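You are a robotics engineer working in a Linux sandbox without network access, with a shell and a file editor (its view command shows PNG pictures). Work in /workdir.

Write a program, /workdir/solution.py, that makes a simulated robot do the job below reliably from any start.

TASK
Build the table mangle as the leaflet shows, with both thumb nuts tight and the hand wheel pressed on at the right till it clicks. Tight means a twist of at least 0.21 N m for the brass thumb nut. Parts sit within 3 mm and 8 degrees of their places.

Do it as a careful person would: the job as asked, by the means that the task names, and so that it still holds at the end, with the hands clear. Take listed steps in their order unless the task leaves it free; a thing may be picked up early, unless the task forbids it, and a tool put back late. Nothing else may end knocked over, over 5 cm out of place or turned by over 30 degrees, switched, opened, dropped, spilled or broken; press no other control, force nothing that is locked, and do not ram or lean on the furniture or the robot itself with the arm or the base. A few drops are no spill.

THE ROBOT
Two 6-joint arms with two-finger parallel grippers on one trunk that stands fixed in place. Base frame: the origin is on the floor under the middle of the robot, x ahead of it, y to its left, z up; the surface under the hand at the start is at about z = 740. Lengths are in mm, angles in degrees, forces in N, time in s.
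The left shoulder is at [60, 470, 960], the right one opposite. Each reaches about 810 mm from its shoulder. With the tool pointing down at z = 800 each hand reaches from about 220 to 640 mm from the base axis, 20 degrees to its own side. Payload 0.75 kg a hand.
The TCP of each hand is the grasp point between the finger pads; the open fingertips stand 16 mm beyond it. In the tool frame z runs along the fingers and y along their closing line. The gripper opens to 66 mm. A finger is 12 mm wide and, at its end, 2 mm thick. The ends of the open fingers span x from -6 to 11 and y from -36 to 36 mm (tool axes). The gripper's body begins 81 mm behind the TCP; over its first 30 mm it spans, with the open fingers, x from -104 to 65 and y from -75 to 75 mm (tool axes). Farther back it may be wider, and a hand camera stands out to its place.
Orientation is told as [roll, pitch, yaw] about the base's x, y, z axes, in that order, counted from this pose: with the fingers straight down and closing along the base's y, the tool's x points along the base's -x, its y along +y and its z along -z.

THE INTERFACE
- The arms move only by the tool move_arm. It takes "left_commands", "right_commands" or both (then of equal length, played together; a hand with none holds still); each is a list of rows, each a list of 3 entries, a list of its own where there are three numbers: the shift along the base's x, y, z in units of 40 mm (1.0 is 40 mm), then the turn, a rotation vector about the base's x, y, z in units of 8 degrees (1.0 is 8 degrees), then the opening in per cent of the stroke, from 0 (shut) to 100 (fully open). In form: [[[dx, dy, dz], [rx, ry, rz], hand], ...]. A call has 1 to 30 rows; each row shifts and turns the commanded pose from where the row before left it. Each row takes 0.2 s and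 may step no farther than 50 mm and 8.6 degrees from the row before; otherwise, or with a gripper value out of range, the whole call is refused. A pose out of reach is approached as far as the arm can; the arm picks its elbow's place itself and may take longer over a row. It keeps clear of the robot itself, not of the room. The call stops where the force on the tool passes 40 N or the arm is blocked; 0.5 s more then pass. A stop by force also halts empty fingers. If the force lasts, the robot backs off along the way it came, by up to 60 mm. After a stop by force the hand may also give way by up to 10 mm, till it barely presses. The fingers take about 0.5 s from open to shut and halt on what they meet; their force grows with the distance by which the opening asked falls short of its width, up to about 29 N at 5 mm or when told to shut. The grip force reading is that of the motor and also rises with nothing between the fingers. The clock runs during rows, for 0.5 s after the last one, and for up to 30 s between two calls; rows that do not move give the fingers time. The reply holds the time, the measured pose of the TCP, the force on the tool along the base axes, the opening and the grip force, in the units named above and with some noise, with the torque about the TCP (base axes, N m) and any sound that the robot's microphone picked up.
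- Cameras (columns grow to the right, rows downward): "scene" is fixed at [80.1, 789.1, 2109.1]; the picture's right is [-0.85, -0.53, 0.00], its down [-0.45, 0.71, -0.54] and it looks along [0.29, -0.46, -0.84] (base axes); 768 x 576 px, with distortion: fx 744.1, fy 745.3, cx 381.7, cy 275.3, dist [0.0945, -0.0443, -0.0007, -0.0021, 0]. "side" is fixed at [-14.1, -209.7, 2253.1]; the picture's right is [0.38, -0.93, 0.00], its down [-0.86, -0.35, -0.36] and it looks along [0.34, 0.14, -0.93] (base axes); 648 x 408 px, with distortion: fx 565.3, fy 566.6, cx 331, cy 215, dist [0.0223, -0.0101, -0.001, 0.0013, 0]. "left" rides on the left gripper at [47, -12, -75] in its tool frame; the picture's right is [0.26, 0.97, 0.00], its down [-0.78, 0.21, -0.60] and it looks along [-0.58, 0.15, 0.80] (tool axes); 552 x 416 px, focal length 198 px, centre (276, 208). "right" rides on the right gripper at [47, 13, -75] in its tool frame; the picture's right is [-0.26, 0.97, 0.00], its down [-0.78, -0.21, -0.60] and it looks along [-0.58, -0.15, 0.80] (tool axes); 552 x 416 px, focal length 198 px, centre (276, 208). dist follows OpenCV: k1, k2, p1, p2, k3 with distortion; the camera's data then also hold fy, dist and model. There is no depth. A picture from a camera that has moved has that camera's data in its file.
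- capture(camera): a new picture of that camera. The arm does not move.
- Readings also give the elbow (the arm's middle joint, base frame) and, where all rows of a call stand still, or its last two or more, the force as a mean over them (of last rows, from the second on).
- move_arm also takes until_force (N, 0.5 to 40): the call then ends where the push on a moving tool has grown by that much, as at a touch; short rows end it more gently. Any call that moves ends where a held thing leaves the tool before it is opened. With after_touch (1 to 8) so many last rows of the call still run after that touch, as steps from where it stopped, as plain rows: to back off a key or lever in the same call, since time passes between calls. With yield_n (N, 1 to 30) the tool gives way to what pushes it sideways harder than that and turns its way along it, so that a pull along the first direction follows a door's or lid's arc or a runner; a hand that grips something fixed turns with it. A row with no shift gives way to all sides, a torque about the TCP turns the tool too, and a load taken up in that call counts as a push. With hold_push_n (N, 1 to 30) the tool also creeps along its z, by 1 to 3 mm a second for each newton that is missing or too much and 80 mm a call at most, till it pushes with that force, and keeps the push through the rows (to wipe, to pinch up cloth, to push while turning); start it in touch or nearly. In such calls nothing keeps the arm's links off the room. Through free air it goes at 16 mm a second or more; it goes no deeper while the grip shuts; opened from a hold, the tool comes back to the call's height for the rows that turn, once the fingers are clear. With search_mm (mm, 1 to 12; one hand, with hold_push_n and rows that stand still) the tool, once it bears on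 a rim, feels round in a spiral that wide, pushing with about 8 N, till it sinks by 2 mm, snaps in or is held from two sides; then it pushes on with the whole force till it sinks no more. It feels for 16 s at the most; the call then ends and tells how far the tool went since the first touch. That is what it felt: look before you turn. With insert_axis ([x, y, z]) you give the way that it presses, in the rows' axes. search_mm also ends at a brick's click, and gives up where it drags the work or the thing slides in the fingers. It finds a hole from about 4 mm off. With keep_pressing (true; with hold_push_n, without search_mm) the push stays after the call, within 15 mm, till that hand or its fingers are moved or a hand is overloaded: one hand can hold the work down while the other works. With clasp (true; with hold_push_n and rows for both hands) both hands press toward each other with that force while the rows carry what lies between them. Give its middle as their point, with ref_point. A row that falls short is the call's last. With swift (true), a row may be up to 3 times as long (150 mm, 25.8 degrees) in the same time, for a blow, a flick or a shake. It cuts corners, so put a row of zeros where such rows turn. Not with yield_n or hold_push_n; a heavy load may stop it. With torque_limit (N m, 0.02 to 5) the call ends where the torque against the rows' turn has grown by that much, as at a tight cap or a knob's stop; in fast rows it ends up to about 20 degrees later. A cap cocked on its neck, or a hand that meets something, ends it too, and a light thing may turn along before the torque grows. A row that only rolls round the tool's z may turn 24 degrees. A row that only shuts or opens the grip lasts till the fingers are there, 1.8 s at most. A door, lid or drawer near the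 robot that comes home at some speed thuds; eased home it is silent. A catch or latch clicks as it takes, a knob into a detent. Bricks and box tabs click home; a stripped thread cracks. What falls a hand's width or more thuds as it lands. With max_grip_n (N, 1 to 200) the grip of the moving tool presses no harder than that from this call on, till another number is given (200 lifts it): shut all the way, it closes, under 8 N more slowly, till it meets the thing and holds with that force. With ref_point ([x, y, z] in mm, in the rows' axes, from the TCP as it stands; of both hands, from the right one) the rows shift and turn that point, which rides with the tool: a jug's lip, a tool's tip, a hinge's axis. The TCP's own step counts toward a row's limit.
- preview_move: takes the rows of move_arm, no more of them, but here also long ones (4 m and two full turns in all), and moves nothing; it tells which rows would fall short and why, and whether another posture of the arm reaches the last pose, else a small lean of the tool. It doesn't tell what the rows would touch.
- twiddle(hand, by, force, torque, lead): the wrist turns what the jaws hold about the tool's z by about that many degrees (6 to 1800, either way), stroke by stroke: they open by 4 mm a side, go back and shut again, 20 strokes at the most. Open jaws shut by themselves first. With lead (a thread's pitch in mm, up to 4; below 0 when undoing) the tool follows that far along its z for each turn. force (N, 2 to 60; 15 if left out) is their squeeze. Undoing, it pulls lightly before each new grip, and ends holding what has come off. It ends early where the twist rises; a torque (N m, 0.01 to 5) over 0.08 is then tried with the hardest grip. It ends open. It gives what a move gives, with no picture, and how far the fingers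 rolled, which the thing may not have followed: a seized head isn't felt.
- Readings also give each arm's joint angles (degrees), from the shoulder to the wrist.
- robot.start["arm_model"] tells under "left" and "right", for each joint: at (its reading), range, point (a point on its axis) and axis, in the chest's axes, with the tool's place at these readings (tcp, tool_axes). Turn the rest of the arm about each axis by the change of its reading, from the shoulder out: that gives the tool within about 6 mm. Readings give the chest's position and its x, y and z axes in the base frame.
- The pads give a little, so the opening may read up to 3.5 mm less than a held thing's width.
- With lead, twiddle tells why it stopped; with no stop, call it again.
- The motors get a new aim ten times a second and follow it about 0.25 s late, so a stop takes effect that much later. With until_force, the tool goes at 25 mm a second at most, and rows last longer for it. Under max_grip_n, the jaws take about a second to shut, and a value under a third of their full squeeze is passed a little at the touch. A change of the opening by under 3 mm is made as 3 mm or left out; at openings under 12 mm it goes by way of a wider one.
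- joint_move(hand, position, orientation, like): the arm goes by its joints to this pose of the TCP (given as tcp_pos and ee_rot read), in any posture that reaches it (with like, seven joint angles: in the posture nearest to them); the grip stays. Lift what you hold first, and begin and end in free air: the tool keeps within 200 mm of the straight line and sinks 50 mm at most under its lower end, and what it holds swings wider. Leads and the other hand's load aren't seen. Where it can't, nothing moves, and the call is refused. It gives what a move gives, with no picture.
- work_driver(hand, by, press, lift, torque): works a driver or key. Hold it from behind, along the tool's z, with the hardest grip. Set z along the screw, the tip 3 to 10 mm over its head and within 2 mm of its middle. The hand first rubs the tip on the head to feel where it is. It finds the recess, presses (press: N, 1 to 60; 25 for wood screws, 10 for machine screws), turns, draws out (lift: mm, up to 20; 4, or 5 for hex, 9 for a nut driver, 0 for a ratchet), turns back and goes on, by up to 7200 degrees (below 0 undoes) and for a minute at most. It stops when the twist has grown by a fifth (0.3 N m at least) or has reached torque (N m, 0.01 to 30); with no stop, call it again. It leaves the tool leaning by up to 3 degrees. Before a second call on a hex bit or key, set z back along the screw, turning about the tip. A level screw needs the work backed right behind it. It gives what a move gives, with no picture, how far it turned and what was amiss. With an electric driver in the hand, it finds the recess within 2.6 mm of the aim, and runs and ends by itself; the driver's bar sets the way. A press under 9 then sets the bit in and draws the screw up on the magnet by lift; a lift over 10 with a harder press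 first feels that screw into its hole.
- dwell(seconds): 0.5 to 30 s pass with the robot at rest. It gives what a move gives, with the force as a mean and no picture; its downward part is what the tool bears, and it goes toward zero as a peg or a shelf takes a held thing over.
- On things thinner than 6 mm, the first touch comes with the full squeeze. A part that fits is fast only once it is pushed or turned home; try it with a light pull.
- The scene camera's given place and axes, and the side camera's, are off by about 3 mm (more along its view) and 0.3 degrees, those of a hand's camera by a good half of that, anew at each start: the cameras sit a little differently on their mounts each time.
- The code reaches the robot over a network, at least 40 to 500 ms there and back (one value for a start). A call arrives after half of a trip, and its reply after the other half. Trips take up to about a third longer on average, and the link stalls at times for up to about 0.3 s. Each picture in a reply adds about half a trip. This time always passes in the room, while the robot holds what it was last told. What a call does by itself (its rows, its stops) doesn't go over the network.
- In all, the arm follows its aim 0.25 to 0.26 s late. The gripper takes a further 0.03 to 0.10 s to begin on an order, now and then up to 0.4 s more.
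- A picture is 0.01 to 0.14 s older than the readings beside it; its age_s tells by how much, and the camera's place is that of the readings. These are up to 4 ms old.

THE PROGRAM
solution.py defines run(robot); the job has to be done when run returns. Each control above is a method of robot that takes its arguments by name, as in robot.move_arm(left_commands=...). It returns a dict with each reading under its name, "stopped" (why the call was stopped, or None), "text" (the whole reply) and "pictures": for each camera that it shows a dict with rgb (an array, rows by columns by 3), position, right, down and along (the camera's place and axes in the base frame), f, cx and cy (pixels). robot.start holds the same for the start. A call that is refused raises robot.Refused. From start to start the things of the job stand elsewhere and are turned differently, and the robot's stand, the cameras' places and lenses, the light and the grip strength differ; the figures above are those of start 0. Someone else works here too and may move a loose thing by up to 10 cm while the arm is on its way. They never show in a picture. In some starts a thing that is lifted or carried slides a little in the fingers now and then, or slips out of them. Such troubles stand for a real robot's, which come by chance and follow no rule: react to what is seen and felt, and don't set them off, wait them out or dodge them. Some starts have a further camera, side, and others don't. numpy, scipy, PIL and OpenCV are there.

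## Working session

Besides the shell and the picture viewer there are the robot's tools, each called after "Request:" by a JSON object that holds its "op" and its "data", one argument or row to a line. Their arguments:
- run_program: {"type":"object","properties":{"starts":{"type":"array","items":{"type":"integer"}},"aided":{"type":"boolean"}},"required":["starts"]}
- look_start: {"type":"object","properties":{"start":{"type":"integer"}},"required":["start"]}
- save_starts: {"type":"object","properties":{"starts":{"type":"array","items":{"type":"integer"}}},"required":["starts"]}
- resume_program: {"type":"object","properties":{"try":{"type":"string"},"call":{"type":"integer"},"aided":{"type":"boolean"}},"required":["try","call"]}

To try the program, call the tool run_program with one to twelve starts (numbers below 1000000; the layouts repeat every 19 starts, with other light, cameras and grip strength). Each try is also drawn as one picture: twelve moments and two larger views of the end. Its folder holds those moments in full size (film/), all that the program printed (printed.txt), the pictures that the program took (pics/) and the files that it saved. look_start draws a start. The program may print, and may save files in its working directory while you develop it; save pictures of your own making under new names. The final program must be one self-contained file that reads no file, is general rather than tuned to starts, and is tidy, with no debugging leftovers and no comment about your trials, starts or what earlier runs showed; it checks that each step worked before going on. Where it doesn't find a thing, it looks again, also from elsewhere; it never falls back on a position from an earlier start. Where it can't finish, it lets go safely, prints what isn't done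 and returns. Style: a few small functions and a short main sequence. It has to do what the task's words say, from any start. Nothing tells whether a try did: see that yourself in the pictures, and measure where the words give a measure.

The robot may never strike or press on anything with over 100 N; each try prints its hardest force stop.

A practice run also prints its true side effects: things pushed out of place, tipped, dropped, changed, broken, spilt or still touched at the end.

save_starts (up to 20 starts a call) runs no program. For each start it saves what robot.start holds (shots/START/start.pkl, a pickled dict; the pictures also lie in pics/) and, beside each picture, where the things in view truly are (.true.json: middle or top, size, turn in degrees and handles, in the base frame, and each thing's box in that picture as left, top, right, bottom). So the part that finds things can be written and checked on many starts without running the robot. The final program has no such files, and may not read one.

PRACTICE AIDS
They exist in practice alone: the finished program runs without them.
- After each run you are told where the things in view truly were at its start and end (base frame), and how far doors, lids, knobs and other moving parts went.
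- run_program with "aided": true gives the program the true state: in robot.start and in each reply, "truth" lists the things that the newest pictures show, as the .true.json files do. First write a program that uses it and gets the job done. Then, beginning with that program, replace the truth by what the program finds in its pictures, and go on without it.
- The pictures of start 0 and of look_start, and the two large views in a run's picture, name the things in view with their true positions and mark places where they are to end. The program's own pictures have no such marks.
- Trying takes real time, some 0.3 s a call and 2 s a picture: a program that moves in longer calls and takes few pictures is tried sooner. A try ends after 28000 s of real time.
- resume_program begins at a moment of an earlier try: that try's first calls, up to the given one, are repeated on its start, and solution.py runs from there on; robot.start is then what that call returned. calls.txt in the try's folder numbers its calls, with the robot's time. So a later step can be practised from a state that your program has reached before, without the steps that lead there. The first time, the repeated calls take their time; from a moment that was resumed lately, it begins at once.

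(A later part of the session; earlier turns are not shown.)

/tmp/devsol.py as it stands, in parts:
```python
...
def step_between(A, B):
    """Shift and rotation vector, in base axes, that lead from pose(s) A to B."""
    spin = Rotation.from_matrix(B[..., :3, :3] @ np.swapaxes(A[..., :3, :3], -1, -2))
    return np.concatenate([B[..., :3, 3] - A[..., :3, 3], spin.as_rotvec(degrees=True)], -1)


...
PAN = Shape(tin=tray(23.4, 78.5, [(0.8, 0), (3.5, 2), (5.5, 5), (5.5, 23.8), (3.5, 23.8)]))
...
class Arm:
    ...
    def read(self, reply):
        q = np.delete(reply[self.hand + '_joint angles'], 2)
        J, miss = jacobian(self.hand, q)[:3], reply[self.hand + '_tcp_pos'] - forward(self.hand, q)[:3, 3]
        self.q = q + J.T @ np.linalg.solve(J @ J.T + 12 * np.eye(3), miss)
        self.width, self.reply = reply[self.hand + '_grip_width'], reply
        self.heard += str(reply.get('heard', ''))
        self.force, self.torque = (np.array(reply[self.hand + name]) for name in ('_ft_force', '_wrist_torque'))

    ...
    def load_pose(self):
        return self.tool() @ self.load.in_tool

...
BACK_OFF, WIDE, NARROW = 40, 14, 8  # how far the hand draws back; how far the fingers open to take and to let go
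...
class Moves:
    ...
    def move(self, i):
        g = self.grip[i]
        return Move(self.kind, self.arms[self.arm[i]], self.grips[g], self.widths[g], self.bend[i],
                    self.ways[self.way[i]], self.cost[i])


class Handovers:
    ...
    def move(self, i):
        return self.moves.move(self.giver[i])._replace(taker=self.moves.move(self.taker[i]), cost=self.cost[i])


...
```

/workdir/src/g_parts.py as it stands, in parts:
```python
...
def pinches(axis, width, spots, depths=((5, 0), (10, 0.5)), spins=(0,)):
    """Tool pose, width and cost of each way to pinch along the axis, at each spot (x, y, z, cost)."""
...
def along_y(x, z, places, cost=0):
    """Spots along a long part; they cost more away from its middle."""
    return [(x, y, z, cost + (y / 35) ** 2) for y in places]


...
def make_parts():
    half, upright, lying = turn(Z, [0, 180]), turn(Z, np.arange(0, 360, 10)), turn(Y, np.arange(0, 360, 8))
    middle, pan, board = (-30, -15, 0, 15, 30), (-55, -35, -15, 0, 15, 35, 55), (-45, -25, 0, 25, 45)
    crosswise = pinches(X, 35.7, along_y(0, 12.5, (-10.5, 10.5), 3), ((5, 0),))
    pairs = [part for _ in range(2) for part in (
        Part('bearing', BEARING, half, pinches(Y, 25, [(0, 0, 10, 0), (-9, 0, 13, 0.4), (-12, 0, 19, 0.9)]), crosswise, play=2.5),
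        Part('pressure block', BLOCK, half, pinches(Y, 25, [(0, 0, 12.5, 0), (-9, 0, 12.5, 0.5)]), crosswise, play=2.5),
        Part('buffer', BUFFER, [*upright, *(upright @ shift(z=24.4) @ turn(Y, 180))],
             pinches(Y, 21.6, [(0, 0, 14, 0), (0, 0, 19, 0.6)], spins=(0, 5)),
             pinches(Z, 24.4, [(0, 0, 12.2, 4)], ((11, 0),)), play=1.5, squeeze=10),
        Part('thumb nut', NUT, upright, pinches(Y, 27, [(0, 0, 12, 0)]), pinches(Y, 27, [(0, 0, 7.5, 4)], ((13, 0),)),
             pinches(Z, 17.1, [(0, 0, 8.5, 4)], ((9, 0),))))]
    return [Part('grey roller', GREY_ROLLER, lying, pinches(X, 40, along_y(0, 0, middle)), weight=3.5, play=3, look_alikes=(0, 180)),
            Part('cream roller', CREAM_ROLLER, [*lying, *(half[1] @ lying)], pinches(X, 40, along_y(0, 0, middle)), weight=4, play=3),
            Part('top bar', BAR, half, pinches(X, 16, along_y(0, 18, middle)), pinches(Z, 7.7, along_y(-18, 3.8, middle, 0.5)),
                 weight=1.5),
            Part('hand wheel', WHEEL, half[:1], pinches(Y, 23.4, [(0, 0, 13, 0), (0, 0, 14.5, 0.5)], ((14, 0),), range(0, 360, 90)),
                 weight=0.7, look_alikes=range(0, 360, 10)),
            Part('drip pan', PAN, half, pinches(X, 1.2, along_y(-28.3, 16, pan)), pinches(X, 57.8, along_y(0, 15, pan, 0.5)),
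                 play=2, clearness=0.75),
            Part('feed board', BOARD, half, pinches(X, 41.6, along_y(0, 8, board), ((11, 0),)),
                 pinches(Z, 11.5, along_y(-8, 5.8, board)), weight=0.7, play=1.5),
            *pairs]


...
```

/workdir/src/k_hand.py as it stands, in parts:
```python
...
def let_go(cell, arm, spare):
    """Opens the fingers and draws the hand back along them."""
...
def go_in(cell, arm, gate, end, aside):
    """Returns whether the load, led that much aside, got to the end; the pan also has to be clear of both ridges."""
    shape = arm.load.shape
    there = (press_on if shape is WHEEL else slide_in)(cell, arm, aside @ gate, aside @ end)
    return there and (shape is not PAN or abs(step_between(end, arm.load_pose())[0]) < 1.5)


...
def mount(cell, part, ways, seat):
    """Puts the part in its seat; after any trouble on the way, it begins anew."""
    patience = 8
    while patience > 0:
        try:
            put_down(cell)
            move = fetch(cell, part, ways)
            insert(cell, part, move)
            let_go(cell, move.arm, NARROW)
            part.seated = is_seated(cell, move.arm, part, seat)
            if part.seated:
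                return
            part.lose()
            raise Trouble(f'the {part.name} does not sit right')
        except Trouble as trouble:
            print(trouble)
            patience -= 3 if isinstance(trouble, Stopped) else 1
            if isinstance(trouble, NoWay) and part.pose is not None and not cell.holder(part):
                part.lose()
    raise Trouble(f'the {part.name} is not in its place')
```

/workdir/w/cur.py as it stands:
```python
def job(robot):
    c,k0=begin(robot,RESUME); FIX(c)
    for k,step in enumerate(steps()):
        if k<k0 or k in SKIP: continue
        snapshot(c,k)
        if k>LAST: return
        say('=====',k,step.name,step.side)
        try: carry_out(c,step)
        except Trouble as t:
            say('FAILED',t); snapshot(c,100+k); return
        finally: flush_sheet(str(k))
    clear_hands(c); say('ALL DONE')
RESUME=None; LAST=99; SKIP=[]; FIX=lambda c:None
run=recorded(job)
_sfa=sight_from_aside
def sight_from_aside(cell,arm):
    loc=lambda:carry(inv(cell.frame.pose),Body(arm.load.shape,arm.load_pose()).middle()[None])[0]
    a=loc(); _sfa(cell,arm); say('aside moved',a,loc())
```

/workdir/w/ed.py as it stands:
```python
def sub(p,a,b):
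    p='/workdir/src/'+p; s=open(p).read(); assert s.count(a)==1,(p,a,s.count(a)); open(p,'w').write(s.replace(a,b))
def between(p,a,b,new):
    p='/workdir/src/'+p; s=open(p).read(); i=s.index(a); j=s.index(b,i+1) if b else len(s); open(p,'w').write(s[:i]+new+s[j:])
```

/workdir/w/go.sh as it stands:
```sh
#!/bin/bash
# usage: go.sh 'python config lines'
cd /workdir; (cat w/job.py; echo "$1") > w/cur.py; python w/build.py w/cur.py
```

```bash
cd /workdir; cp -r src w/src_061; python w/sum.py 061 | grep -v '^ *$' | sed -E 's/@[0-9]+//g' | grep -v '!cpu' | cut -c1-520 | uniq
```

```text
061_start112 L17 | 0 T P lt17^ s68 | 1 T L T rt60v s70 | 2 T lt48v s71 | 3 T lt69^ s48 | 4 T lt40^ s68 | 5 T lt54v s67 | 6 T <474 stopped in row 4 (left hand): the held thing left the tool> 
   !the left arm was stopped in row 4 (left hand): the held thing left the tool; the commanded pose is now the mea
   !the pressure block slipped out of the fingers
   !no way to bring the pressure block to its place
   T lt30^ s51 | 7 T rt54v s70 | 8 T lt30^ s67 | 9 T lt48v* s61 | 10 T <903 stopped in row 4 (right hand): the held thing left the tool> 
   !the right arm was stopped in row 4 (right hand): the held thing left the tool; the commanded pose is now the m
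   !the thumb nut slipped out of the fingers
   T rt42^ s66 s62 tw=0.34 | 11 T L T lt30^* s64 s61 tw=0.38 | 12 T P rt90v*** s78 | 13 T rt75v <1454 snap> s63 push=30.0 ALL DONE 
061_start113 L18 | 0 T P <114 stopped (right hand): the held thing left the tool> 
   !the right arm was stopped (right hand): the held thing left the tool; the commanded pose is now the measured o
   !the drip pan slipped out of the fingers
   T P lt18^ s69 | 1 T lt54v s76 | 2 T lt54v********* 
   !the bearing does not go in
   lt59v T lt48^ s71 | 3 T lt24^ S T lt60^ s75 | 4 S T lt37^ s83 | 5 T lt54v s77 | 6 T lt30^ s76 | 7 T rt54v s69 | 8 T lt30^ s79 | 9 T lt48v s73 | 10 T rt54v* s69 s68 tw=0.3 | 11 T L T lt30^ s75 s71 tw=0.42 | 12 T P rt90^ s77 | 13 T rt75v <1392 snap> s68 push=31.5 ALL DONE 
061_start114 L0 | 0 T P lt17^ s67 | 1 T lt48^ s56 | 2 T lt48v s77 | 3 T lt25^ S T lt57v s78 | 4 T lt39^ s79 | 5 T rt54v s72 | 6 T lt30^ s67 | 7 T rt60v s58 | 8 T lt29^ s71 | 9 T lt42v s75 | 10 T rt42^* s64 s76 tw=0.41 | 11 T L T lt30^ s72 s70 tw=0.36 | 12 T P rt90^ s85 | 13 T rt72v <1144 snap> s63 push=28.5 ALL DONE 
061_start115 L1 | 0 T L T lt33^ s66 | 1 T lt48^ s70 | 2 T lt54v s83 | 3 T lt37^ s87 | 4 T lt34^ s73 | 5 T lt54v s75 | 6 T lt24^ s62 | 7 T lt37^ s76 | 8 T lt30^ s74 | 9 T lt24^ s81 | 10 T L T lt36^ s81 s74 tw=0.29 | 11 T L T 
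   !the thumb nut was not where it had been
   T lt30^ s70 s67 tw=0.31 | 12 T P rt84^ s84 | 13 T rt75v <1089 snap> s68 push=27.0 ALL DONE 
061_start116 L2 | 0 T P lt26^ s76 | 1 T L T L T L T L T lt48^ s58 | 2 T lt48^ s58 | 3 T lt56^ s77 | 4 T lt39^ s80 | 5 T L T lt54v s74 | 6 T lt24^ s56 | 7 T rt48^ s71 | 8 T lt30^ s73 | 9 T lt48v s67 | 10 T rt42^ s66 s66 tw=0.41 | 11 T L T lt31^ s64 s62 tw=0.36 | 12 T P rt90v s78 | 13 T rt75v <1130 snap> s64 push=31.5 ALL DONE 
061_start117 L3 | 0 T P lt20^** 
   !the drip pan has shifted in the fingers
   L T lt54v T L <269 stopped (left hand): the arm was blocked> 
   !the left arm was stopped (left hand): the arm was blocked; the commanded pose is now the measured one
   lt54v T L <316 stopped (left hand): the arm was blocked> 
   !the left arm was stopped (left hand): the arm was blocked; the commanded pose is now the measured one
   lt48v T lt14v s62 | 1 T lt48^ s68 | 2 T lt48^ s60 | 3 T lt60^ s78 | 4 T lt40^ s78 | 5 T lt48v s74 | 6 T lt30^ s66 | 7 T rt54v s75 | 8 T lt30^ s68 | 9 T lt42v s70 | 10 T rt54v s77 s65 tw=0.33 | 11 T L T lt30^ s68 s75 s64 tw=0.45 | 12 T P rt87^ s80 | 13 T rt75v <1243 snap> s65 push=22.5 ALL DONE 
061_start118 L4 | 0 T P lt18^ s67 | 1 T L <188 stopped (left hand): the held thing left the tool> 
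   !the left arm was stopped (left hand): the held thing left the tool; the commanded pose is now the measured one
   !the bearing slipped out of the fingers
   T L T lt48^ s64 | 2 T lt54v* s83 | 3 S T lt56^ s80 | 4 T lt40^ s79 | 5 T lt54v s74 | 6 T lt30^ s78 | 7 T lt48^ s81 | 8 T lt30^ s76 | 9 T lt42v s73 | 10 T rt54v*** s62 s67 tw=0.32 | 11 T L T lt30^ s73 s74 tw=0.3 | 12 T P <1077 thud stopped (left hand): the held thing left the tool> 
   !the left arm was stopped (left hand): the held thing left the tool; the commanded pose is now the measured one
   !the feed board slipped out of the fingers
   T P <1100 stopped (left hand): the held thing left the tool> 
   !the left arm was stopped (left hand): the held thing left the tool; the commanded pose is now the measured one
   !the feed board slipped out of the fingers
   T P rt90v* s85 | 13 T rt71v <1234 stopped (right hand): the held thing left the tool> 
   !the right arm was stopped (right hand): the held thing left the tool; the commanded pose is now the measured o
   !the hand wheel slipped out of the fingers
   T rt74v <1321 snap> s66 push=31.5 ALL DONE 
061_start119 L5 | 0 T P lt27^ s71 | 1 T L T lt66^ s61 | 2 T lt54v s71 | 3 S T lt61^ s79 | 4 T lt40^ s80 | 5 T L T lt72^ s69 | 6 T lt24^ s63 | 7 T lt54v s64 | 8 T lt30^ s77 | 9 T lt55v s71 | 10 T L T lt54v** s80 s74 tw=0.3 | 11 T 
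   !the thumb nut was not where it had been
   T L T lt30^ s82 s76 tw=0.4 | 12 T P rt84^* s74 | 13 T rt68^ <1329 snap> s46 push=27.0 ALL DONE 
061_start120 L6 | 0 T L T lt15v s62 | 1 T lt54v** s80 | 2 T lt48^ s76 | 3 T lt24^ S T lt65^ s78 | 4 S T lt40^ s86 | 5 T L T lt54v* s78 | 6 T lt30^ s79 | 7 T rt54v s76 | 8 T lt30^ s80 | 9 T 
   !the top bar was not where it had been
   T lt48v* s70 | 10 T rt54v*** s76 s65 tw=0.32 | 11 T L T lt30^ s72 s72 tw=0.44 | 12 T P 
   !the feed board was not where it had been
   lt1v T P rt90^ s83 | 13 T rt74v <1380 snap> s61 push=36.0 ALL DONE 
061_start121 L7 | 0 T P 
   !the drip pan was not where it had been
   rt54v T P 
   !the drip pan was not where it had been
   rt55v T lt15v s63 | 1 T lt54v** s74 | 2 T lt54v* s78 | 3 T lt24^ S T lt57^ s76 | 4 S T lt36^ s77 | 5 T lt54v s73 | 6 T lt30^ s64 | 7 T rt54v********* 
   !the buffer does not go in
   rt53v T lt60v s57 | 8 T lt30^ s70 | 9 T lt42v s71 | 10 T rt54v s66 s62 tw=0.35 | 11 T L T lt30^ s68 s71 tw=0.36 | 12 T P 
   !the feed board was not where it had been
   lt0v T P 
   !the feed board was not where it had been
   lt0^ T P rt90^ s75 | 13 T rt75^ <1654 snap> s49 push=28.5 ALL DONE 
061_start122 L8 | 0 T L T lt15v s63 | 1 T lt54v s78 | 2 T lt48^ s76 | 3 T lt60^ s77 | 4 T lt40^ s76 | 5 T lt54v s75 | 6 T lt30^ s72 | 7 T rt54v s71 | 8 T lt30^ s72 | 9 T lt42v* s72 | 10 T rt54v s76 s70 tw=0.34 | 11 T L T 
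   !the thumb nut lies otherwise than was thought
   T lt12^ s64 s68 tw=0.4 | 12 T P rt90^ s76 | 13 T rt75v <1083 snap> s68 push=28.5 ALL DONE 
061_start123 L9 | 0 T L T lt31v s71 | 1 T lt48^ s60 | 2 T lt48v* s73 | 3 T lt57^ s86 | 4 T lt40^ s81 | 5 T L T lt54v s73 | 6 T lt30^ s79 | 7 T rt54v s75 | 8 T lt30^ s81 | 9 T lt42v s82 | 10 T rt54v** s72 s62 tw=0.33 | 11 T L T lt30^ s71 s66 tw=0.34 | 12 T P rt90v s85 | 13 T rt72v <1097 snap> s61 push=25.5 ALL DONE 
```

```bash
cd /workdir; for p in 112:2 113:3 114:1 115:3 116:3 117:0 118:-2 119:3 120:1 121:0 122:1 123:3; do s=${p%:*}; echo "--- $p"; awk '/===== 0/,/===== 1 /' runs/061_start$s/printed.txt | sed -n '/put:/,$p' | cut -d' ' -f3- | sed -E 's/ sd .*//; s/drip pan //' | awk '/^slide/{last=$0;next} {if(last){print last; last=""} print}' | grep -v -E 'SNAP|=====|aside moved|frame  right' | cut -c1-62 | tr -s ' ' | tr '\n' ';'; echo; done
```

```text
--- 112:2
put:l c2.8 w1 t17 az-21^ L13 z22;held left 0.44 37 [-0. 0.3 0. -0.4 0.1 0.1];frame left 0.68 98 [-0.2 0.6 -0. -0.1 -0.1 -0.1];aside right 0.61 225 [ 0.4 -0.4 -0.7 -0.3 1.1 -0.2];held left 0.43 36 [ 0. -0. -0. 0. 0.1 -0.1];frame left 0.61 22 [ 0. 0. 0. -0. 0. -0.];approach [-0. -0.8 -1.4 -0. 0.1 0.1] [0. 0. 0.];slide -0.1 -1.4 [ 1.2 -0.3 -0.1 -0.2 -0.2 -0.1] [ 2.3 -1.5 -1.;held left 0.46 39 [ 0. 0. -0. 0. 0. 0.];frame left 0.50 16 [-0.2 0.2 -0.2 -0.1 -0. -0. ];misfit [1.4 1. ];frame left 0.55 66 [ 0. 0.4 0.5 -0.2 0. 0.1];seat left 0.68 130 [-0.2 -0. -2.9 -1.2 -2.1 -0.7];
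--- 113:3
put:l c2.6 w1 t18 az-20^ L14 z22;held left 0.60 41 [-0.3 0.7 2.9 0.4 0.7 -0. ];frame left 0.81 94 [ 0.5 0.7 0.3 -0.1 -0. -0.1];aside right 0.65 229 [-0.3 -2.8 0.9 -0.8 0.2 -0. ];held left 0.66 45 [ 0. 0. -0. 0.1 0.1 -0.1];frame left 0.68 21 [ 0. 0. -0. 0.1 -0.1 0.1];approach [-1.9 -0.4 -1.5 0.1 0. -0.1] [0. 0. 0.];approach [-0.3 0.5 -0.5 -0.2 0.3 0. ] [1.3 0.3 1. ];slide -4.5 0.1 [-1.2 1. -4.5 0.3 0.3 -0.1] [ 2.1 -0.5 0. ;held left 0.57 39 [-0. -0. -0. -0.1 0.1 -0. ];frame left 0.55 16 [-0.2 -0.1 0.1 -0.1 0. -0.1];misfit [2.2 4.9];frame left 0.68 81 [ 0.2 -0.2 0.4 -0. 0.1 -0. ];seat left 0.69 125 [-1.6 0. -0.6 0.2 -1.3 -0.1];
--- 114:1
put:l c2.9 w1 t17 az-20^ L15 z22;held left 0.45 37 [-0. 0.3 0.1 -0.3 -0.2 0.4];frame left 0.77 87 [ 0.4 0.3 0.2 0.1 0. -0. ];aside right 0.68 212 [-0. 0.9 0.9 -0.1 -0.6 -0.6];held left 0.41 34 [-0. -0. 0.1 -0.1 -0.1 -0. ];frame left 0.63 19 [ 0.1 0.1 -0. 0. 0. 0. ];approach [-1. -0.9 -0.3 0. 0.1 -0.3] [0. 0. 0.];approach [-0. 0.5 -1.1 0.1 -0. -0.1] [0.7 0.6 0.2];slide -1.3 -0.3 [-1.1 -0.1 -1.3 0.1 0.1 -0.1] [ 0.8 -0.9 0.;held left 0.45 37 [-0. 0. 0.1 0.2 -0.1 0. ];frame left 0.64 18 [-0.1 -0.1 0. -0. -0. -0. ];misfit [1.3 1.4];frame left 0.71 89 [ 0. -0. 0.3 -0.1 0. -0.1];seat left 0.67 117 [-1.5 0. -0.6 -0.1 -1.2 -0.2];
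--- 115:3
put:l c4.6 w1 t33 az-48^ L2 z26;held left 0.44 53 [ 0. -0. -0. -0.1 0.1 -0.1];frame left 0.74 86 [ 0.1 0.2 0.1 -0. -0. -0. ];aside right 0.63 222 [-0.9 -1.5 -0. 0.1 0.3 0. ];held left 0.46 56 [ 0. -0. -0. -0.2 -0. -0.1];frame left 0.81 55 [ 0.6 -0.3 -0.4 0.1 0.1 -0. ];approach [-1.8 -1.2 -1.2 0.1 0.3 -0.3] [0. 0. 0.];approach [-0.6 0.7 -0.8 0.1 0.4 -0. ] [1.3 0.9 0.8];slide -3.2 -1.7 [-0.2 1.3 -3.2 0. 0.3 0.4] [ 1.3 -1.3 0.;held left 0.50 60 [ 0. -0. -0. -0. 0. 0.1];frame left 0.53 17 [-0.2 -0.1 0.1 0. -0. 0. ];misfit [1.6 3.4];frame left 0.64 74 [ 0.3 0.2 -0.2 0. -0. -0. ];seat left 0.66 146 [-1.7 1.2 0.1 1.7 1.9 1.3];
--- 116:3
put:l c3.3 w1 t26 az-30^ L16 z26;held left 0.45 45 [ 0. -0.2 -0.1 0.3 0.1 0.2];frame left 0.81 157 [-0.2 0.1 0.3 0. -0.1 -0.1];aside right 0.53 196 [ 1. 0.6 -0.4 0. 0.1 0.2];held left 0.34 34 [-0. -0. 0. 0.1 0. 0. ];frame left 0.69 53 [ 0.3 0.1 -0. 0. -0. 0.1];approach [-1.6 -0. -2. 0.1 0.2 -0.2] [0. 0. 0.];approach [-1. -0.3 -0.6 -0.2 0.1 0. ] [1.1 0. 1.4];slide 0.0 -0.1 [-0.5 -0.3 0. -0.1 0. -0.1] [ 3.8 -2.7 -0.9;held left 0.33 33 [-0. -0.1 0. -0.1 -0.1 -0.1];frame left 0.57 24 [-0.1 -0.1 0. -0. -0. -0. ];misfit [0.6 1.4];frame left 0.66 79 [ 0.1 -0.1 -0.2 -0.1 -0. 0.1];seat left 0.76 171 [-1.7 0. 2.1 -0.1 -0. 0.1];
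--- 117:0
put:l c3.4 w1 t20 az-37^ L17 z22;held left 0.55 39 [ 0. 0. -0. -0.3 0.1 -0. ];frame left 0.75 133 [-0.4 0.2 0. -0.1 -0.1 -0. ];aside right 0.57 220 [-0.6 -0.4 -1. -0.1 0.1 0.2];held left 0.46 33 [-0. -0. 0. 0.1 -0. 0.1];frame left 0.68 27 [ 0.1 0. -0. -0.1 0.1 -0. ];approach [-0.9 -0.9 -1. 0.2 0.1 -0. ] [0. 0. 0.];approach [ 0. 0.1 -0.4 0. 0. 0.1] [0.6 0.6 0.7];slide -1.2 -3.3 [-0. -0.1 -1.2 -0.1 0.2 0.5] [ 1.6 -1.3 3.;held left 0.48 34 [-0.6 0.4 3. -2.7 0. -1.1];frame left 0.64 21 [-0. -0.1 -0.1 -0.1 0. -0.1];misfit [3. 7.7];poke;slide -2.0 -2.0 [-0.4 -0.4 2. -0.1 -0. -0. ] [ 0.6 -2. -3.;held left 0.52 37 [-0. 0. 0. -0.1 -0.1 0.4];frame left 0.61 22 [-0. -0.1 -0.1 -0. 0. -0. ];approach [-0.6 0.2 -1. 0.2 -0.1 0.2] [0. 0. 0.];slide -0.5 -3.0 [ 1.6 -0.8 -0.5 -0.4 -0.4 0.3] [ 2.2 -0.6 2.;held left 0.47 33 [-0.4 0.1 3.2 -1.6 1.7 -1.1];frame left 0.60 21 [-0.1 -0.1 -0. 0. -0. 0. ];misfit [3.6 8. ];poke;slide 0.0 0.0 [ 0.4 0.4 -0. -0. -0. 0.2] [ 3.3 -2. -2.1];held left 0.36 25 [ 0. -0. -0. -0.1 -0. -0.6];frame left 0.54 20 [ 0.2 0.2 0. -0. 0. -0. ];pan has shifted in the fingers;lay:l c0.4 w1 t11 az-146^ L36 z0;held left 0.56 40 [ 1.2 0.3 -1.8 -3.5 -3.9 0.3];lay [ 0.3 0.5 3.9 -0.2 -0.1 0.1];take:l c1.3 w1 t54 az10v L28 z0;loose left 0.47 224 [-1.1 -2.9 -0.5 0.1 -0. 2.3];settle [ 0.3 -0.2 -0.5 0.4 -0.2 0.6];glide [-0.3 0.5 -0.3 0. -0. 0.2];loose left 0.40 158 [-0.1 -0.6 -0.1 0. -0. -0.4];settle [-0.1 0.8 0.2 -0.1 -0.1 -0.3];width 2.2 1.2 32.7 [-0.7 2.1 0.1 -0. -0.1 0.1];held left 0.34 69 [ 0.1 -0. 0. -0.3 -0.1 0.2];held left 0.67 72 [ 0. 0. -0. -0.1 0. -0.1];put:l c2.6 w1 t54 az-90v L2 z0;held left 0.50 54 [ 0. -0.1 0. -0. 0. 0.1];lay [-0.2 -1.4 -1.1 -0.1 -0.2 -0.2];search [0.93] 0.44 [ 379.2 -215.3 739.7 0. 0.1 -0.5];search [1.14] 0.6 [ 378.8 -216.7 738.4 0. -0.2 -0.5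];search [0.81, 0.75, 0.57, 0.51] 0.44 [ 402.5 -216.5 768.8 -15;search [1.09, 1.08, 0.58, 0.58] 0.58 [ 377.9 -216.3 765.4 -17;flat right 0.60 758 [ 0.8 4.5 -1.8 0. -0.2 -0.5];propped right 0.58 734 [ 0.2 0. 0.2 -0. -0. 0. ];merits [506, 183, 419] 503 1249 [ 378.7 -216.7 750.3] [ 378.5;take:l c2.4 w1 t54 az-90v L1 z0;loose left 0.57 298 [-0.1 -0.1 -2. -0.1 0.1 0.2];settle [-0.4 1.1 -4.6 0.4 0.3 0.5];glide [-0.9 0.1 -0.7 0.1 0.2 0.1];loose left 0.58 212 [0.3 0.3 0.3 0.1 0.1 0.6];settle [-0.1 0.2 -1.4 0.2 0.1 0.3];width 2.2 1.2 32.9 [-1.2 0.9 -1.8 0.3 0.2 -0.2];held left 0.33 84 [-0.1 -0.4 -0. 0.3 -0.1 0.6];held left 0.56 79 [ 0. 0.1 -0. -0. -0. 0. ];lay:l c0.5 w1 t54 az11v L28 z0;EVENT None stopped (left hand): the arm was blocked; the comma;arm was stopped (left hand): the arm was blocked; the commande;put:l c2.0 w1 t54 az-49v L6 z0;held left 0.45 63 [ 0. -0. 0.1 0. -0. -0. ];lay [-0.6 -0.8 -2. -0.2 0.1 -0.1];search [1.11] 0.57 [ 411.9 -167.4 740.4 -0. -0.1 -138.9];search [1.13, 1.04] 0.6 [ 412.4 -167.1 737.9 0.1 0. ;search [0.78, 0.71, 0.7, 0.62] 0.41 [ 395.3 -166.4 770.6 -107;search [1.07, 1.05, 1.04, 1.04] 0.57 [ 414.5 -169.3 763.9 -17;flat right 0.60 821 [-9. -1. -2.3 0.1 0.1 2.1];propped right 0.61 833 [ 0. 0.6 -0.4 0.2 0. 0. ];merits [553, 155, 281] 540 1368 [ 412.4 -167.1 749.8] [ 412.2;take:l c1.3 w1 t48 az-49v L5 z0;loose left 0.56 287 [-0.5 0.7 -1. -0.2 0.1 0.1];settle [-0.1 2.4 -3.6 0.2 0. 0. ];glide [ 0.5 1.1 -1. 0.3 0.2 0. ];loose left 0.39 161 [ 0.2 -0.1 -0.4 0.1 0.1 -0.2];settle [ 0.8 1.1 -0.5 0.3 0.1 -0. ];width 2.2 1.2 32.8 [ 0.9 0.9 -0.3 0.1 0.1 0.2];held left 0.42 96 [-0.2 0.3 -0.1 -0.7 -0.1 -0. ];held left 0.58 73 [ 0. 0.1 -0. 0.1 -0.1 0.1];lay:l c0.6 w1 t48 az10v L20 z0;EVENT None stopped (left hand): the arm was blocked; the comma;arm was stopped (left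 hand): the arm was blocked; the commande;put:l c1.8 w1 t48 az10v L20 z0;held left 0.50 62 [-0.7 -0. -0.4 0.1 3.7 0.2];lay [ 1.7 -1.2 -0.2 0.2 -0.6 -0. ];search [0.98] 0.47 [414.1 283.7 739.3 -0. -0. -81.8];search [0.99] 0.5 [413.4 283.2 738.6 -0.1 -0.3 -80. ];search [0.68, 0.66, 0.56, 0.51] 0.32 [409.3 268.2 766.5 -79.2 ;search [1.04, 0.9, 0.52, 0.5] 0.55 [413.7 285.3 764.9 179.9 ;flat left 0.50 683 [-4.1 -8. -1.6 -0.3 0. 1.1];propped left 0.52 721 [ 0.2 -0.1 0.1 0.1 -0. -0.2];merits [364, -3, 180] 397 1350 [413.4 283.2 750.4] [413.5 283.;take:l c1.0 w1 t12 az9v L18 z0;loose left 0.51 246 [ 0.6 -0.1 -0.4 0.1 0.2 1. ];settle [ 2.2 -1. 0.1 -0.1 0.1 1. ];glide [ 0.1 0.6 -0.4 -0. -0.2 0.4];loose left 0.49 181 [ 0.2 -0.2 0. 0. -0.1 -0.5];settle [ 1. -0.4 0.3 -0.2 -0.2 -0.1];width 2.2 1.2 33.0 [ 0.9 -1. 0.6 -0.1 -0.2 0.1];held left 0.38 67 [ 0.1 -0.3 -0.2 -0.5 -0. 0.2];held left 0.43 44 [ 0. 0. 0.1 0.5 -0.3 0.1];put:l c2.4 w1 t14 az-55v L11 z18;held left 0.44 45 [ 0.1 0.1 0.1 0.9 0. -0.1];frame left 0.73 27 [ 0.1 0.1 -0.1 0.1 0. 0.1];aside right 0.61 221 [-0.8 -0.1 -0.7 -0.1 -0.5 -0. ];held left 0.43 44 [-0. -0.1 -0. 0. 0.1 0.2];frame left 0.59 17 [-0.2 -0. -0.1 0. -0. -0. ];approach [-0.5 -0.1 -0.8 0.2 0.3 0.1] [0. 0. 0.];slide -0.4 -1.1 [ 0.7 0.4 -0.4 0.1 -0.3 -0.2] [ 0.4 1. -1.;held left 0.46 47 [ 0.1 0.1 -0. 0.3 0.2 0.1];frame left 0.48 14 [ 0.1 -0.2 0.1 0. 0. -0. ];misfit [1.3 1. ];frame left 0.65 96 [ 0. -0.1 -0.2 0. -0. 0. ];seat left 0.62 177 [-0.8 0. 1.1 0.4 2.6 -0.3];
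--- 118:-2
put:l c2.8 w1 t18 az-21^ L15 z22;held left 0.42 30 [-0. -0. 0.1 -0.9 -0.3 -0.4];frame left 0.78 114 [-0.1 0.7 0.1 -0.2 -0.1 -0.1];aside right 0.57 191 [ 0. -1.9 1.5 -0.2 -1.1 -0.4];held left 0.45 32 [-0. -0.1 0. -0.3 0. 0. ];frame left 0.57 21 [-0.1 -0.3 -0.1 -0. 0. -0. ];approach [-1.4 -0.3 -1.1 0.2 0.2 -0.1] [0. 0. 0.];approach [-0.9 0.4 -0.1 0.1 -0. 0. ] [1. 0.2 0.8];slide -0.1 1.1 [-0.5 -0.7 -0.1 -0.1 0. -0.1] [ 0.9 -0.4 0.6;held left 0.45 32 [-0. -0.1 0. -0.1 0. 0.1];frame left 0.48 16 [-0.2 0.3 -0.3 -0.1 -0. -0. ];misfit [1.5 0.9];frame left 0.71 92 [ 0.4 -0.6 0.4 0.1 0. -0. ];seat left 0.67 133 [-1.3 -0. -0.9 0. -1.4 -0.1];
--- 119:3
put:l c3.4 w1 t27 az-27^ L12 z26;held left 0.44 39 [-0.2 0.1 0.8 0.6 -0.2 0.1];frame left 0.75 109 [-0.2 0.5 -0.2 0.1 -0.2 -0.1];aside right 0.57 209 [ 0.6 -0.7 1.6 -0.3 -0.3 -0. ];held left 0.43 38 [ 0. -0. -0. 0.1 -0. 0.1];frame left 0.65 26 [ 0.4 0.1 -0.2 -0. 0.1 0.1];approach [-1.5 -1.5 -2. -0.1 0.1 0.1] [0. 0. 0.];approach [ 0. 0.3 -0.5 0. 0.1 0.1] [1. 1. 1.4];slide -0.9 1.5 [-2. 0.1 -0.9 -0.1 0.1 0. ] [ 5.9 -4.3 0. ;held left 0.34 30 [ 0. 0. -0.1 0.2 0.1 0.2];frame left 0.67 22 [-0.1 -0. 0. 0. -0. 0. ];misfit [2.4 0.9];frame left 0.73 66 [ 0.5 0.1 -0.2 0. -0. 0. ];seat left 0.71 139 [-2.7 -0. 0.8 0.6 2.3 0.1];
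--- 120:1
put:l c2.4 w1 t15 az-56v L10 z18;held left 0.67 103 [ 0. -0.1 0. 0.1 0.1 -0.1];frame left 0.75 30 [ 0.1 -0. -0.2 0.1 0. 0.1];REFUSED joint_move it found no way there; nothing moved [ -3.6;aside right 0.66 261 [-1.1 0.1 -0.2 -0.2 0.4 -0.2];held left 0.67 102 [ 0. -0. 0. -0. 0. 0.1];frame left 0.61 23 [-0.1 -0. 0.2 0. -0. -0. ];approach [-0.9 -0.2 -0.4 0.2 0.1 -0.3] [0. 0. 0.];approach [-1.4 0.7 -0.2 0.1 0.1 0. ] [0.6 0.1 0.3];slide -1.1 1.5 [-0.6 1. -1.1 0.1 0.3 0. ] [ 2.4 -2. 0.1;held left 0.60 92 [-0.1 0. 0. 0. -0. -0. ];frame left 0.52 16 [ 0.2 -0.2 -0.3 0. -0. 0.1];misfit [0.9 1.4];frame left 0.69 142 [-0.4 0.1 0. 0.1 0.1 -0. ];seat left 0.62 210 [-1. 0. 0.3 0.4 4.2 0.5];
--- 121:0
put:r c1.8 w1 t54 az93v L31 z1;held right 0.26 24 [-0.1 0.2 0. 0.4 0. -0.2];lay [ 1.4 -0.7 -1.2 0.1 -0.1 -0.3];search [0.98] 0.5 [ 381.1 -344.7 739.1 0.1 0.1 3.8];search [0.89, 0.83] 0.41 [ 381.8 -346.5 738.2 -0.2 -0.1 ;search [0.55, 0.55, 0.54, 0.52] 0.23 [ 381.2 -339.7 771. -8;search [0.93, 0.92, 0.56, 0.55] 0.44 [ 381.5 -345.7 765. 17;flat right 0.42 582 [ 1. -13.2 -3.4 -0.1 0. -1.5];propped right 0.48 505 [ 0.1 -0. 0.1 -0.1 -0.2 -0.1];merits [343, 38, 263] 407 1376 [ 381.1 -345.7 749.1] [ 382.5 ;search [0.98, 0.85] 0.5 [ 381.1 -344.7 739.1 0.1 0.1 ;search [0.72, 0.72, 0.66, 0.65] 0.37 [ 409.5 -335.1 769.4 -;search [1.04, 1.04, 0.95, 0.95] 0.55 [ 381.1 -346.1 764.1 -18;search [0.9, 0.81] 0.42 [ 381. -346.6 737.8 0.4 0. -1;search [0.54, 0.52, 0.47, 0.47] 0.26 [ 385.4 -351.3 769.1 -17;search [0.98, 0.97, 0.6, 0.57] 0.48 [ 380.6 -345.8 764. -179;flat right 0.48 537 [-5.9 -6.9 -0.4 -0.3 0. -0.5];propped right 0.48 510 [-0. -0.1 -0.1 -0. -0.4 0. ];merits [293, 26, 436] 394 1114 [ 380.6 -345.9 752.1] [ 380.7 ;take:r c2.7 w58 t54 az94v L30 z25;loose right 0.55 210 [-0.4 -0.5 1.1 -0.6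 0.1 0.1];settle [-1.8 0.7 1.2 -0.5 0.3 0.1];glide [ 0.6 -0.4 -0.4 0. -0.1 -0.4];loose right 0.48 118 [ 0.6 0. 0.1 -0.2 0. -0. ];settle [ 1.2 -0.5 -0.3 -0.2 -0.4 -0.1];width 57.6 57.8 33.2 [ 1. -0.6 -0.1 -0.2 -0.3 -0. ];held right 0.40 102 [-0. 0.5 0.2 0.2 0.4 0.1];held right 0.59 85 [-0.1 0. 0.1 -0.1 -0. 0. ];pass:r c0.9 w58 t113 az77^ L20 z291 >pass:l c0.5 w1 t25 az-101;held right 0.42 60 [ 0.1 0. -0.1 0.3 0.1 0. ];loose left 0.42 185 [-1.2 -1. 0.7 -0.1 0.4 0.1];settle [-0.3 -0.2 1.2 -0.5 0.4 0.4];glide [-4.7 -3.2 -3. 0.1 0.4 -0.6];loose left 0.31 111 [ 1.1 -0.2 0.2 -0.1 0.2 0.5];pan was not where it had been;put:r c6.6 w58 t55 az91v L16 z24;held right 0.36 51 [ 0.5 -0.1 -1.3 0.1 -7.5 -0.5];lay [ 1.8 2.1 2.7 0.6 -0.3 0.2];search [0.87] 0.47 [373. 114.6 740.5 -0. -0.1 179.4];search [1.07] 0.55 [372.3 93.6 737.9 -0.2 0.2 179.8];search [0.7, 0.58] 0.34 [387.8 99.7 769.1 -38.8 89.8 140.6];search [1.07, 1.07, 1.03, 1.01] 0.55 [371.6 92.9 764.6 179.5 ;flat left 0.55 750 [10.9 4.5 -2.6 0.2 -0.2 -4.3];propped left 0.55 757 [-0.2 -0.2 0.2 0. 0.3 0.2];merits [404, -28, 265] 412 1366 [372.3 93.5 749.8] [372.5 93;take:l c0.9 w1 t12 az-89v L25 z1;loose left 0.55 256 [ 0.2 -0. -2.6 -0. 0. 0.1];settle [-0.4 -0.9 -2.8 -0.2 0.1 -0.1];glide [-1.1 -0.9 -0.7 -0.3 -0.1 -0.3];loose left 0.51 177 [-0.2 -0.1 0.3 -0. 0.1 0. ];settle [-1.4 -0. -0.4 -0.1 0.2 -0.2];width 2.2 1.2 32.6 [-1.5 0.6 -0.3 0. 0.4 -0.2];held left 0.34 47 [-0. -0.4 -0.1 0.5 0.1 0.1];held left 0.62 53 [ 0. 0. -0. 0. 0. -0.1];put:l c2.4 w1 t15 az-54v L12 z19;held left 0.56 48 [-0. -0. -0.1 0.1 -0.1 -0.1];frame left 0.72 26 [ 0.1 0.2 -0.1 0.1 0. 0.1];aside right 0.42 153 [-0.4 0.1 0.3 0.1 0.3 -0.3];aside right 0.48 174 [-0.1 0.1 0.3 0.1 0.3 -0.4];held left 0.66 56 [-0.1 0. -0.1 -0. -0.1 -0. ];frame left 0.61 17 [-0.3 -0. -0.1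 0. -0. -0.1];approach [-0.7 -0.5 -0.8 0.1 -0.1 -0.1] [0. 0. 0.];slide -0.9 -0.8 [-0.5 -1.5 -0.9 -0.2 0. -0. ] [ 3.6 -1.5 0.;held left 0.62 53 [-0.1 -0.1 -0. -0. -0. 0.1];frame left 0.50 12 [ 0.3 -0. 0.1 -0. -0. 0.1];misfit [1.9 1.1];frame left 0.65 60 [-0.1 -0. 0.1 0. -0. -0. ];seat left 0.63 169 [-2.7 -0.6 1. 1.4 2.1 0.5];
--- 122:1
put:l c2.4 w1 t15 az-57v L12 z18;held left 0.45 69 [ 0.1 0.1 -0. 0.2 0. -0.1];frame left 0.69 34 [ 0.1 0.2 -0.1 0. 0.1 0.1];aside right 0.69 283 [-1.8 0.9 0.7 -0.6 -0.2 -0.3];held left 0.40 62 [ 0. -0. 0.1 0.3 -0.1 0.1];frame left 0.67 24 [-0.2 0. -0. -0. -0.2 0.1];approach [-0.8 -0.1 -1.2 0.2 0.2 -0.1] [0. 0. 0.];slide 0.6 0.8 [-0.3 0.2 0.6 0. 0. -0.1] [ 3.7 -2.9 -0.8];held left 0.49 75 [0. 0.1 0. 0.2 0. 0. ];frame left 0.52 16 [ 0.1 0. 0.1 -0. 0. 0. ];misfit [2. 2.];frame left 0.71 140 [-0.3 0.1 -0. 0.2 0.1 -0.1];seat left 0.63 199 [-1.5 0.8 0.3 0.3 2.9 -0.6];
--- 123:3
put:l c4.4 w1 t31 az-39v L5 z26;held left 0.65 113 [-0.4 0. -0.8 -0.4 -0.3 -0. ];frame left 0.15 6 [ 0.1 -0.1 -0.3 -0.1 -0.1 0. ];aside right 0.65 216 [-0.1 2.5 0.5 -0.6 0.8 0.1];held left 0.64 112 [-0. 0. 0. 0. -0. 0.];frame left 0.37 20 [-0.3 0. -0.1 0.1 0.3 -0.2];approach [-1. -0.2 -1.8 0.2 -0.1 -0.1] [0. 0. 0.];slide -1.9 0.2 [-0.3 1.2 -1.9 0.4 0.1 -0.1] [ 2.6 -2.4 -0.2;held left 0.61 106 [-0. 0.1 0. 0.1 0. -0.1];frame left 0.39 18 [ 0.2 -0.1 0. -0.1 -0.2 0.2];misfit [1.5 2.7];frame left 0.60 82 [-0.3 0.1 0.3 0.1 0. -0. ];seat left 0.71 175 [-1.1 -0.7 -0.8 0.6 -0.3 0.4];
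```

```bash
cd /workdir; grep -n 'NARROW' src/*.py | cut -c1-170; cat > /tmp/e.py <<'EOF'
exec(open('/workdir/w/ed.py').read())
sub('g_parts.py','pinches(X, 1.2, along_y(-28.3, 16, pan)), pinches(X, 57.8, along_y(0, 15, pan, 0.5)),\n                 play=2','pinches(X, 2, along_y(-27.9, 16, pan), ((9, 0),)),\n                 pinches(X, 57.8, along_y(0, 15, pan, 0.5)), play=2')
sub('k_hand.py','let_go(cell, move.arm, NARROW)','let_go(cell, move.arm, WIDE if part.shape is PAN else NARROW)')
sub('k_hand.py','abs(step_between(end, arm.load_pose())[0]) < 1.5)','abs(step_between(end, arm.load_pose())[:2]).max() < 1.4)')
sub('k_hand.py','the pan also has to be clear of both ridges','the pan, which nothing centres, has to be right on it')
EOF
python /tmp/e.py; w/go.sh "LAST=0"
```

```text
src/i_plan.py:3:BACK_OFF, WIDE, NARROW = 40, 14, 8  # how far the hand draws back; how far the fingers open to take and to let go
src/i_plan.py:164:        put = Moves('put', cell, part, held, ways, NARROW)
src/i_plan.py:173:    put = Moves('put', cell, part, grips, ways, NARROW)
src/k_hand.py:366:            let_go(cell, move.arm, NARROW)
2258 lines
```

```bash
cd /workdir; cat > /tmp/e.py <<'EOF'
exec(open('/workdir/w/ed.py').read())
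sub('k_hand.py','let_go(cell, move.arm, WIDE if part.shape is PAN else NARROW)','let_go(cell, move.arm, 22 if part.shape is PAN else NARROW)  # the pan needs room to tip flat')
EOF
python /tmp/e.py; w/go.sh "LAST=0"
```

```text
2258 lines
```

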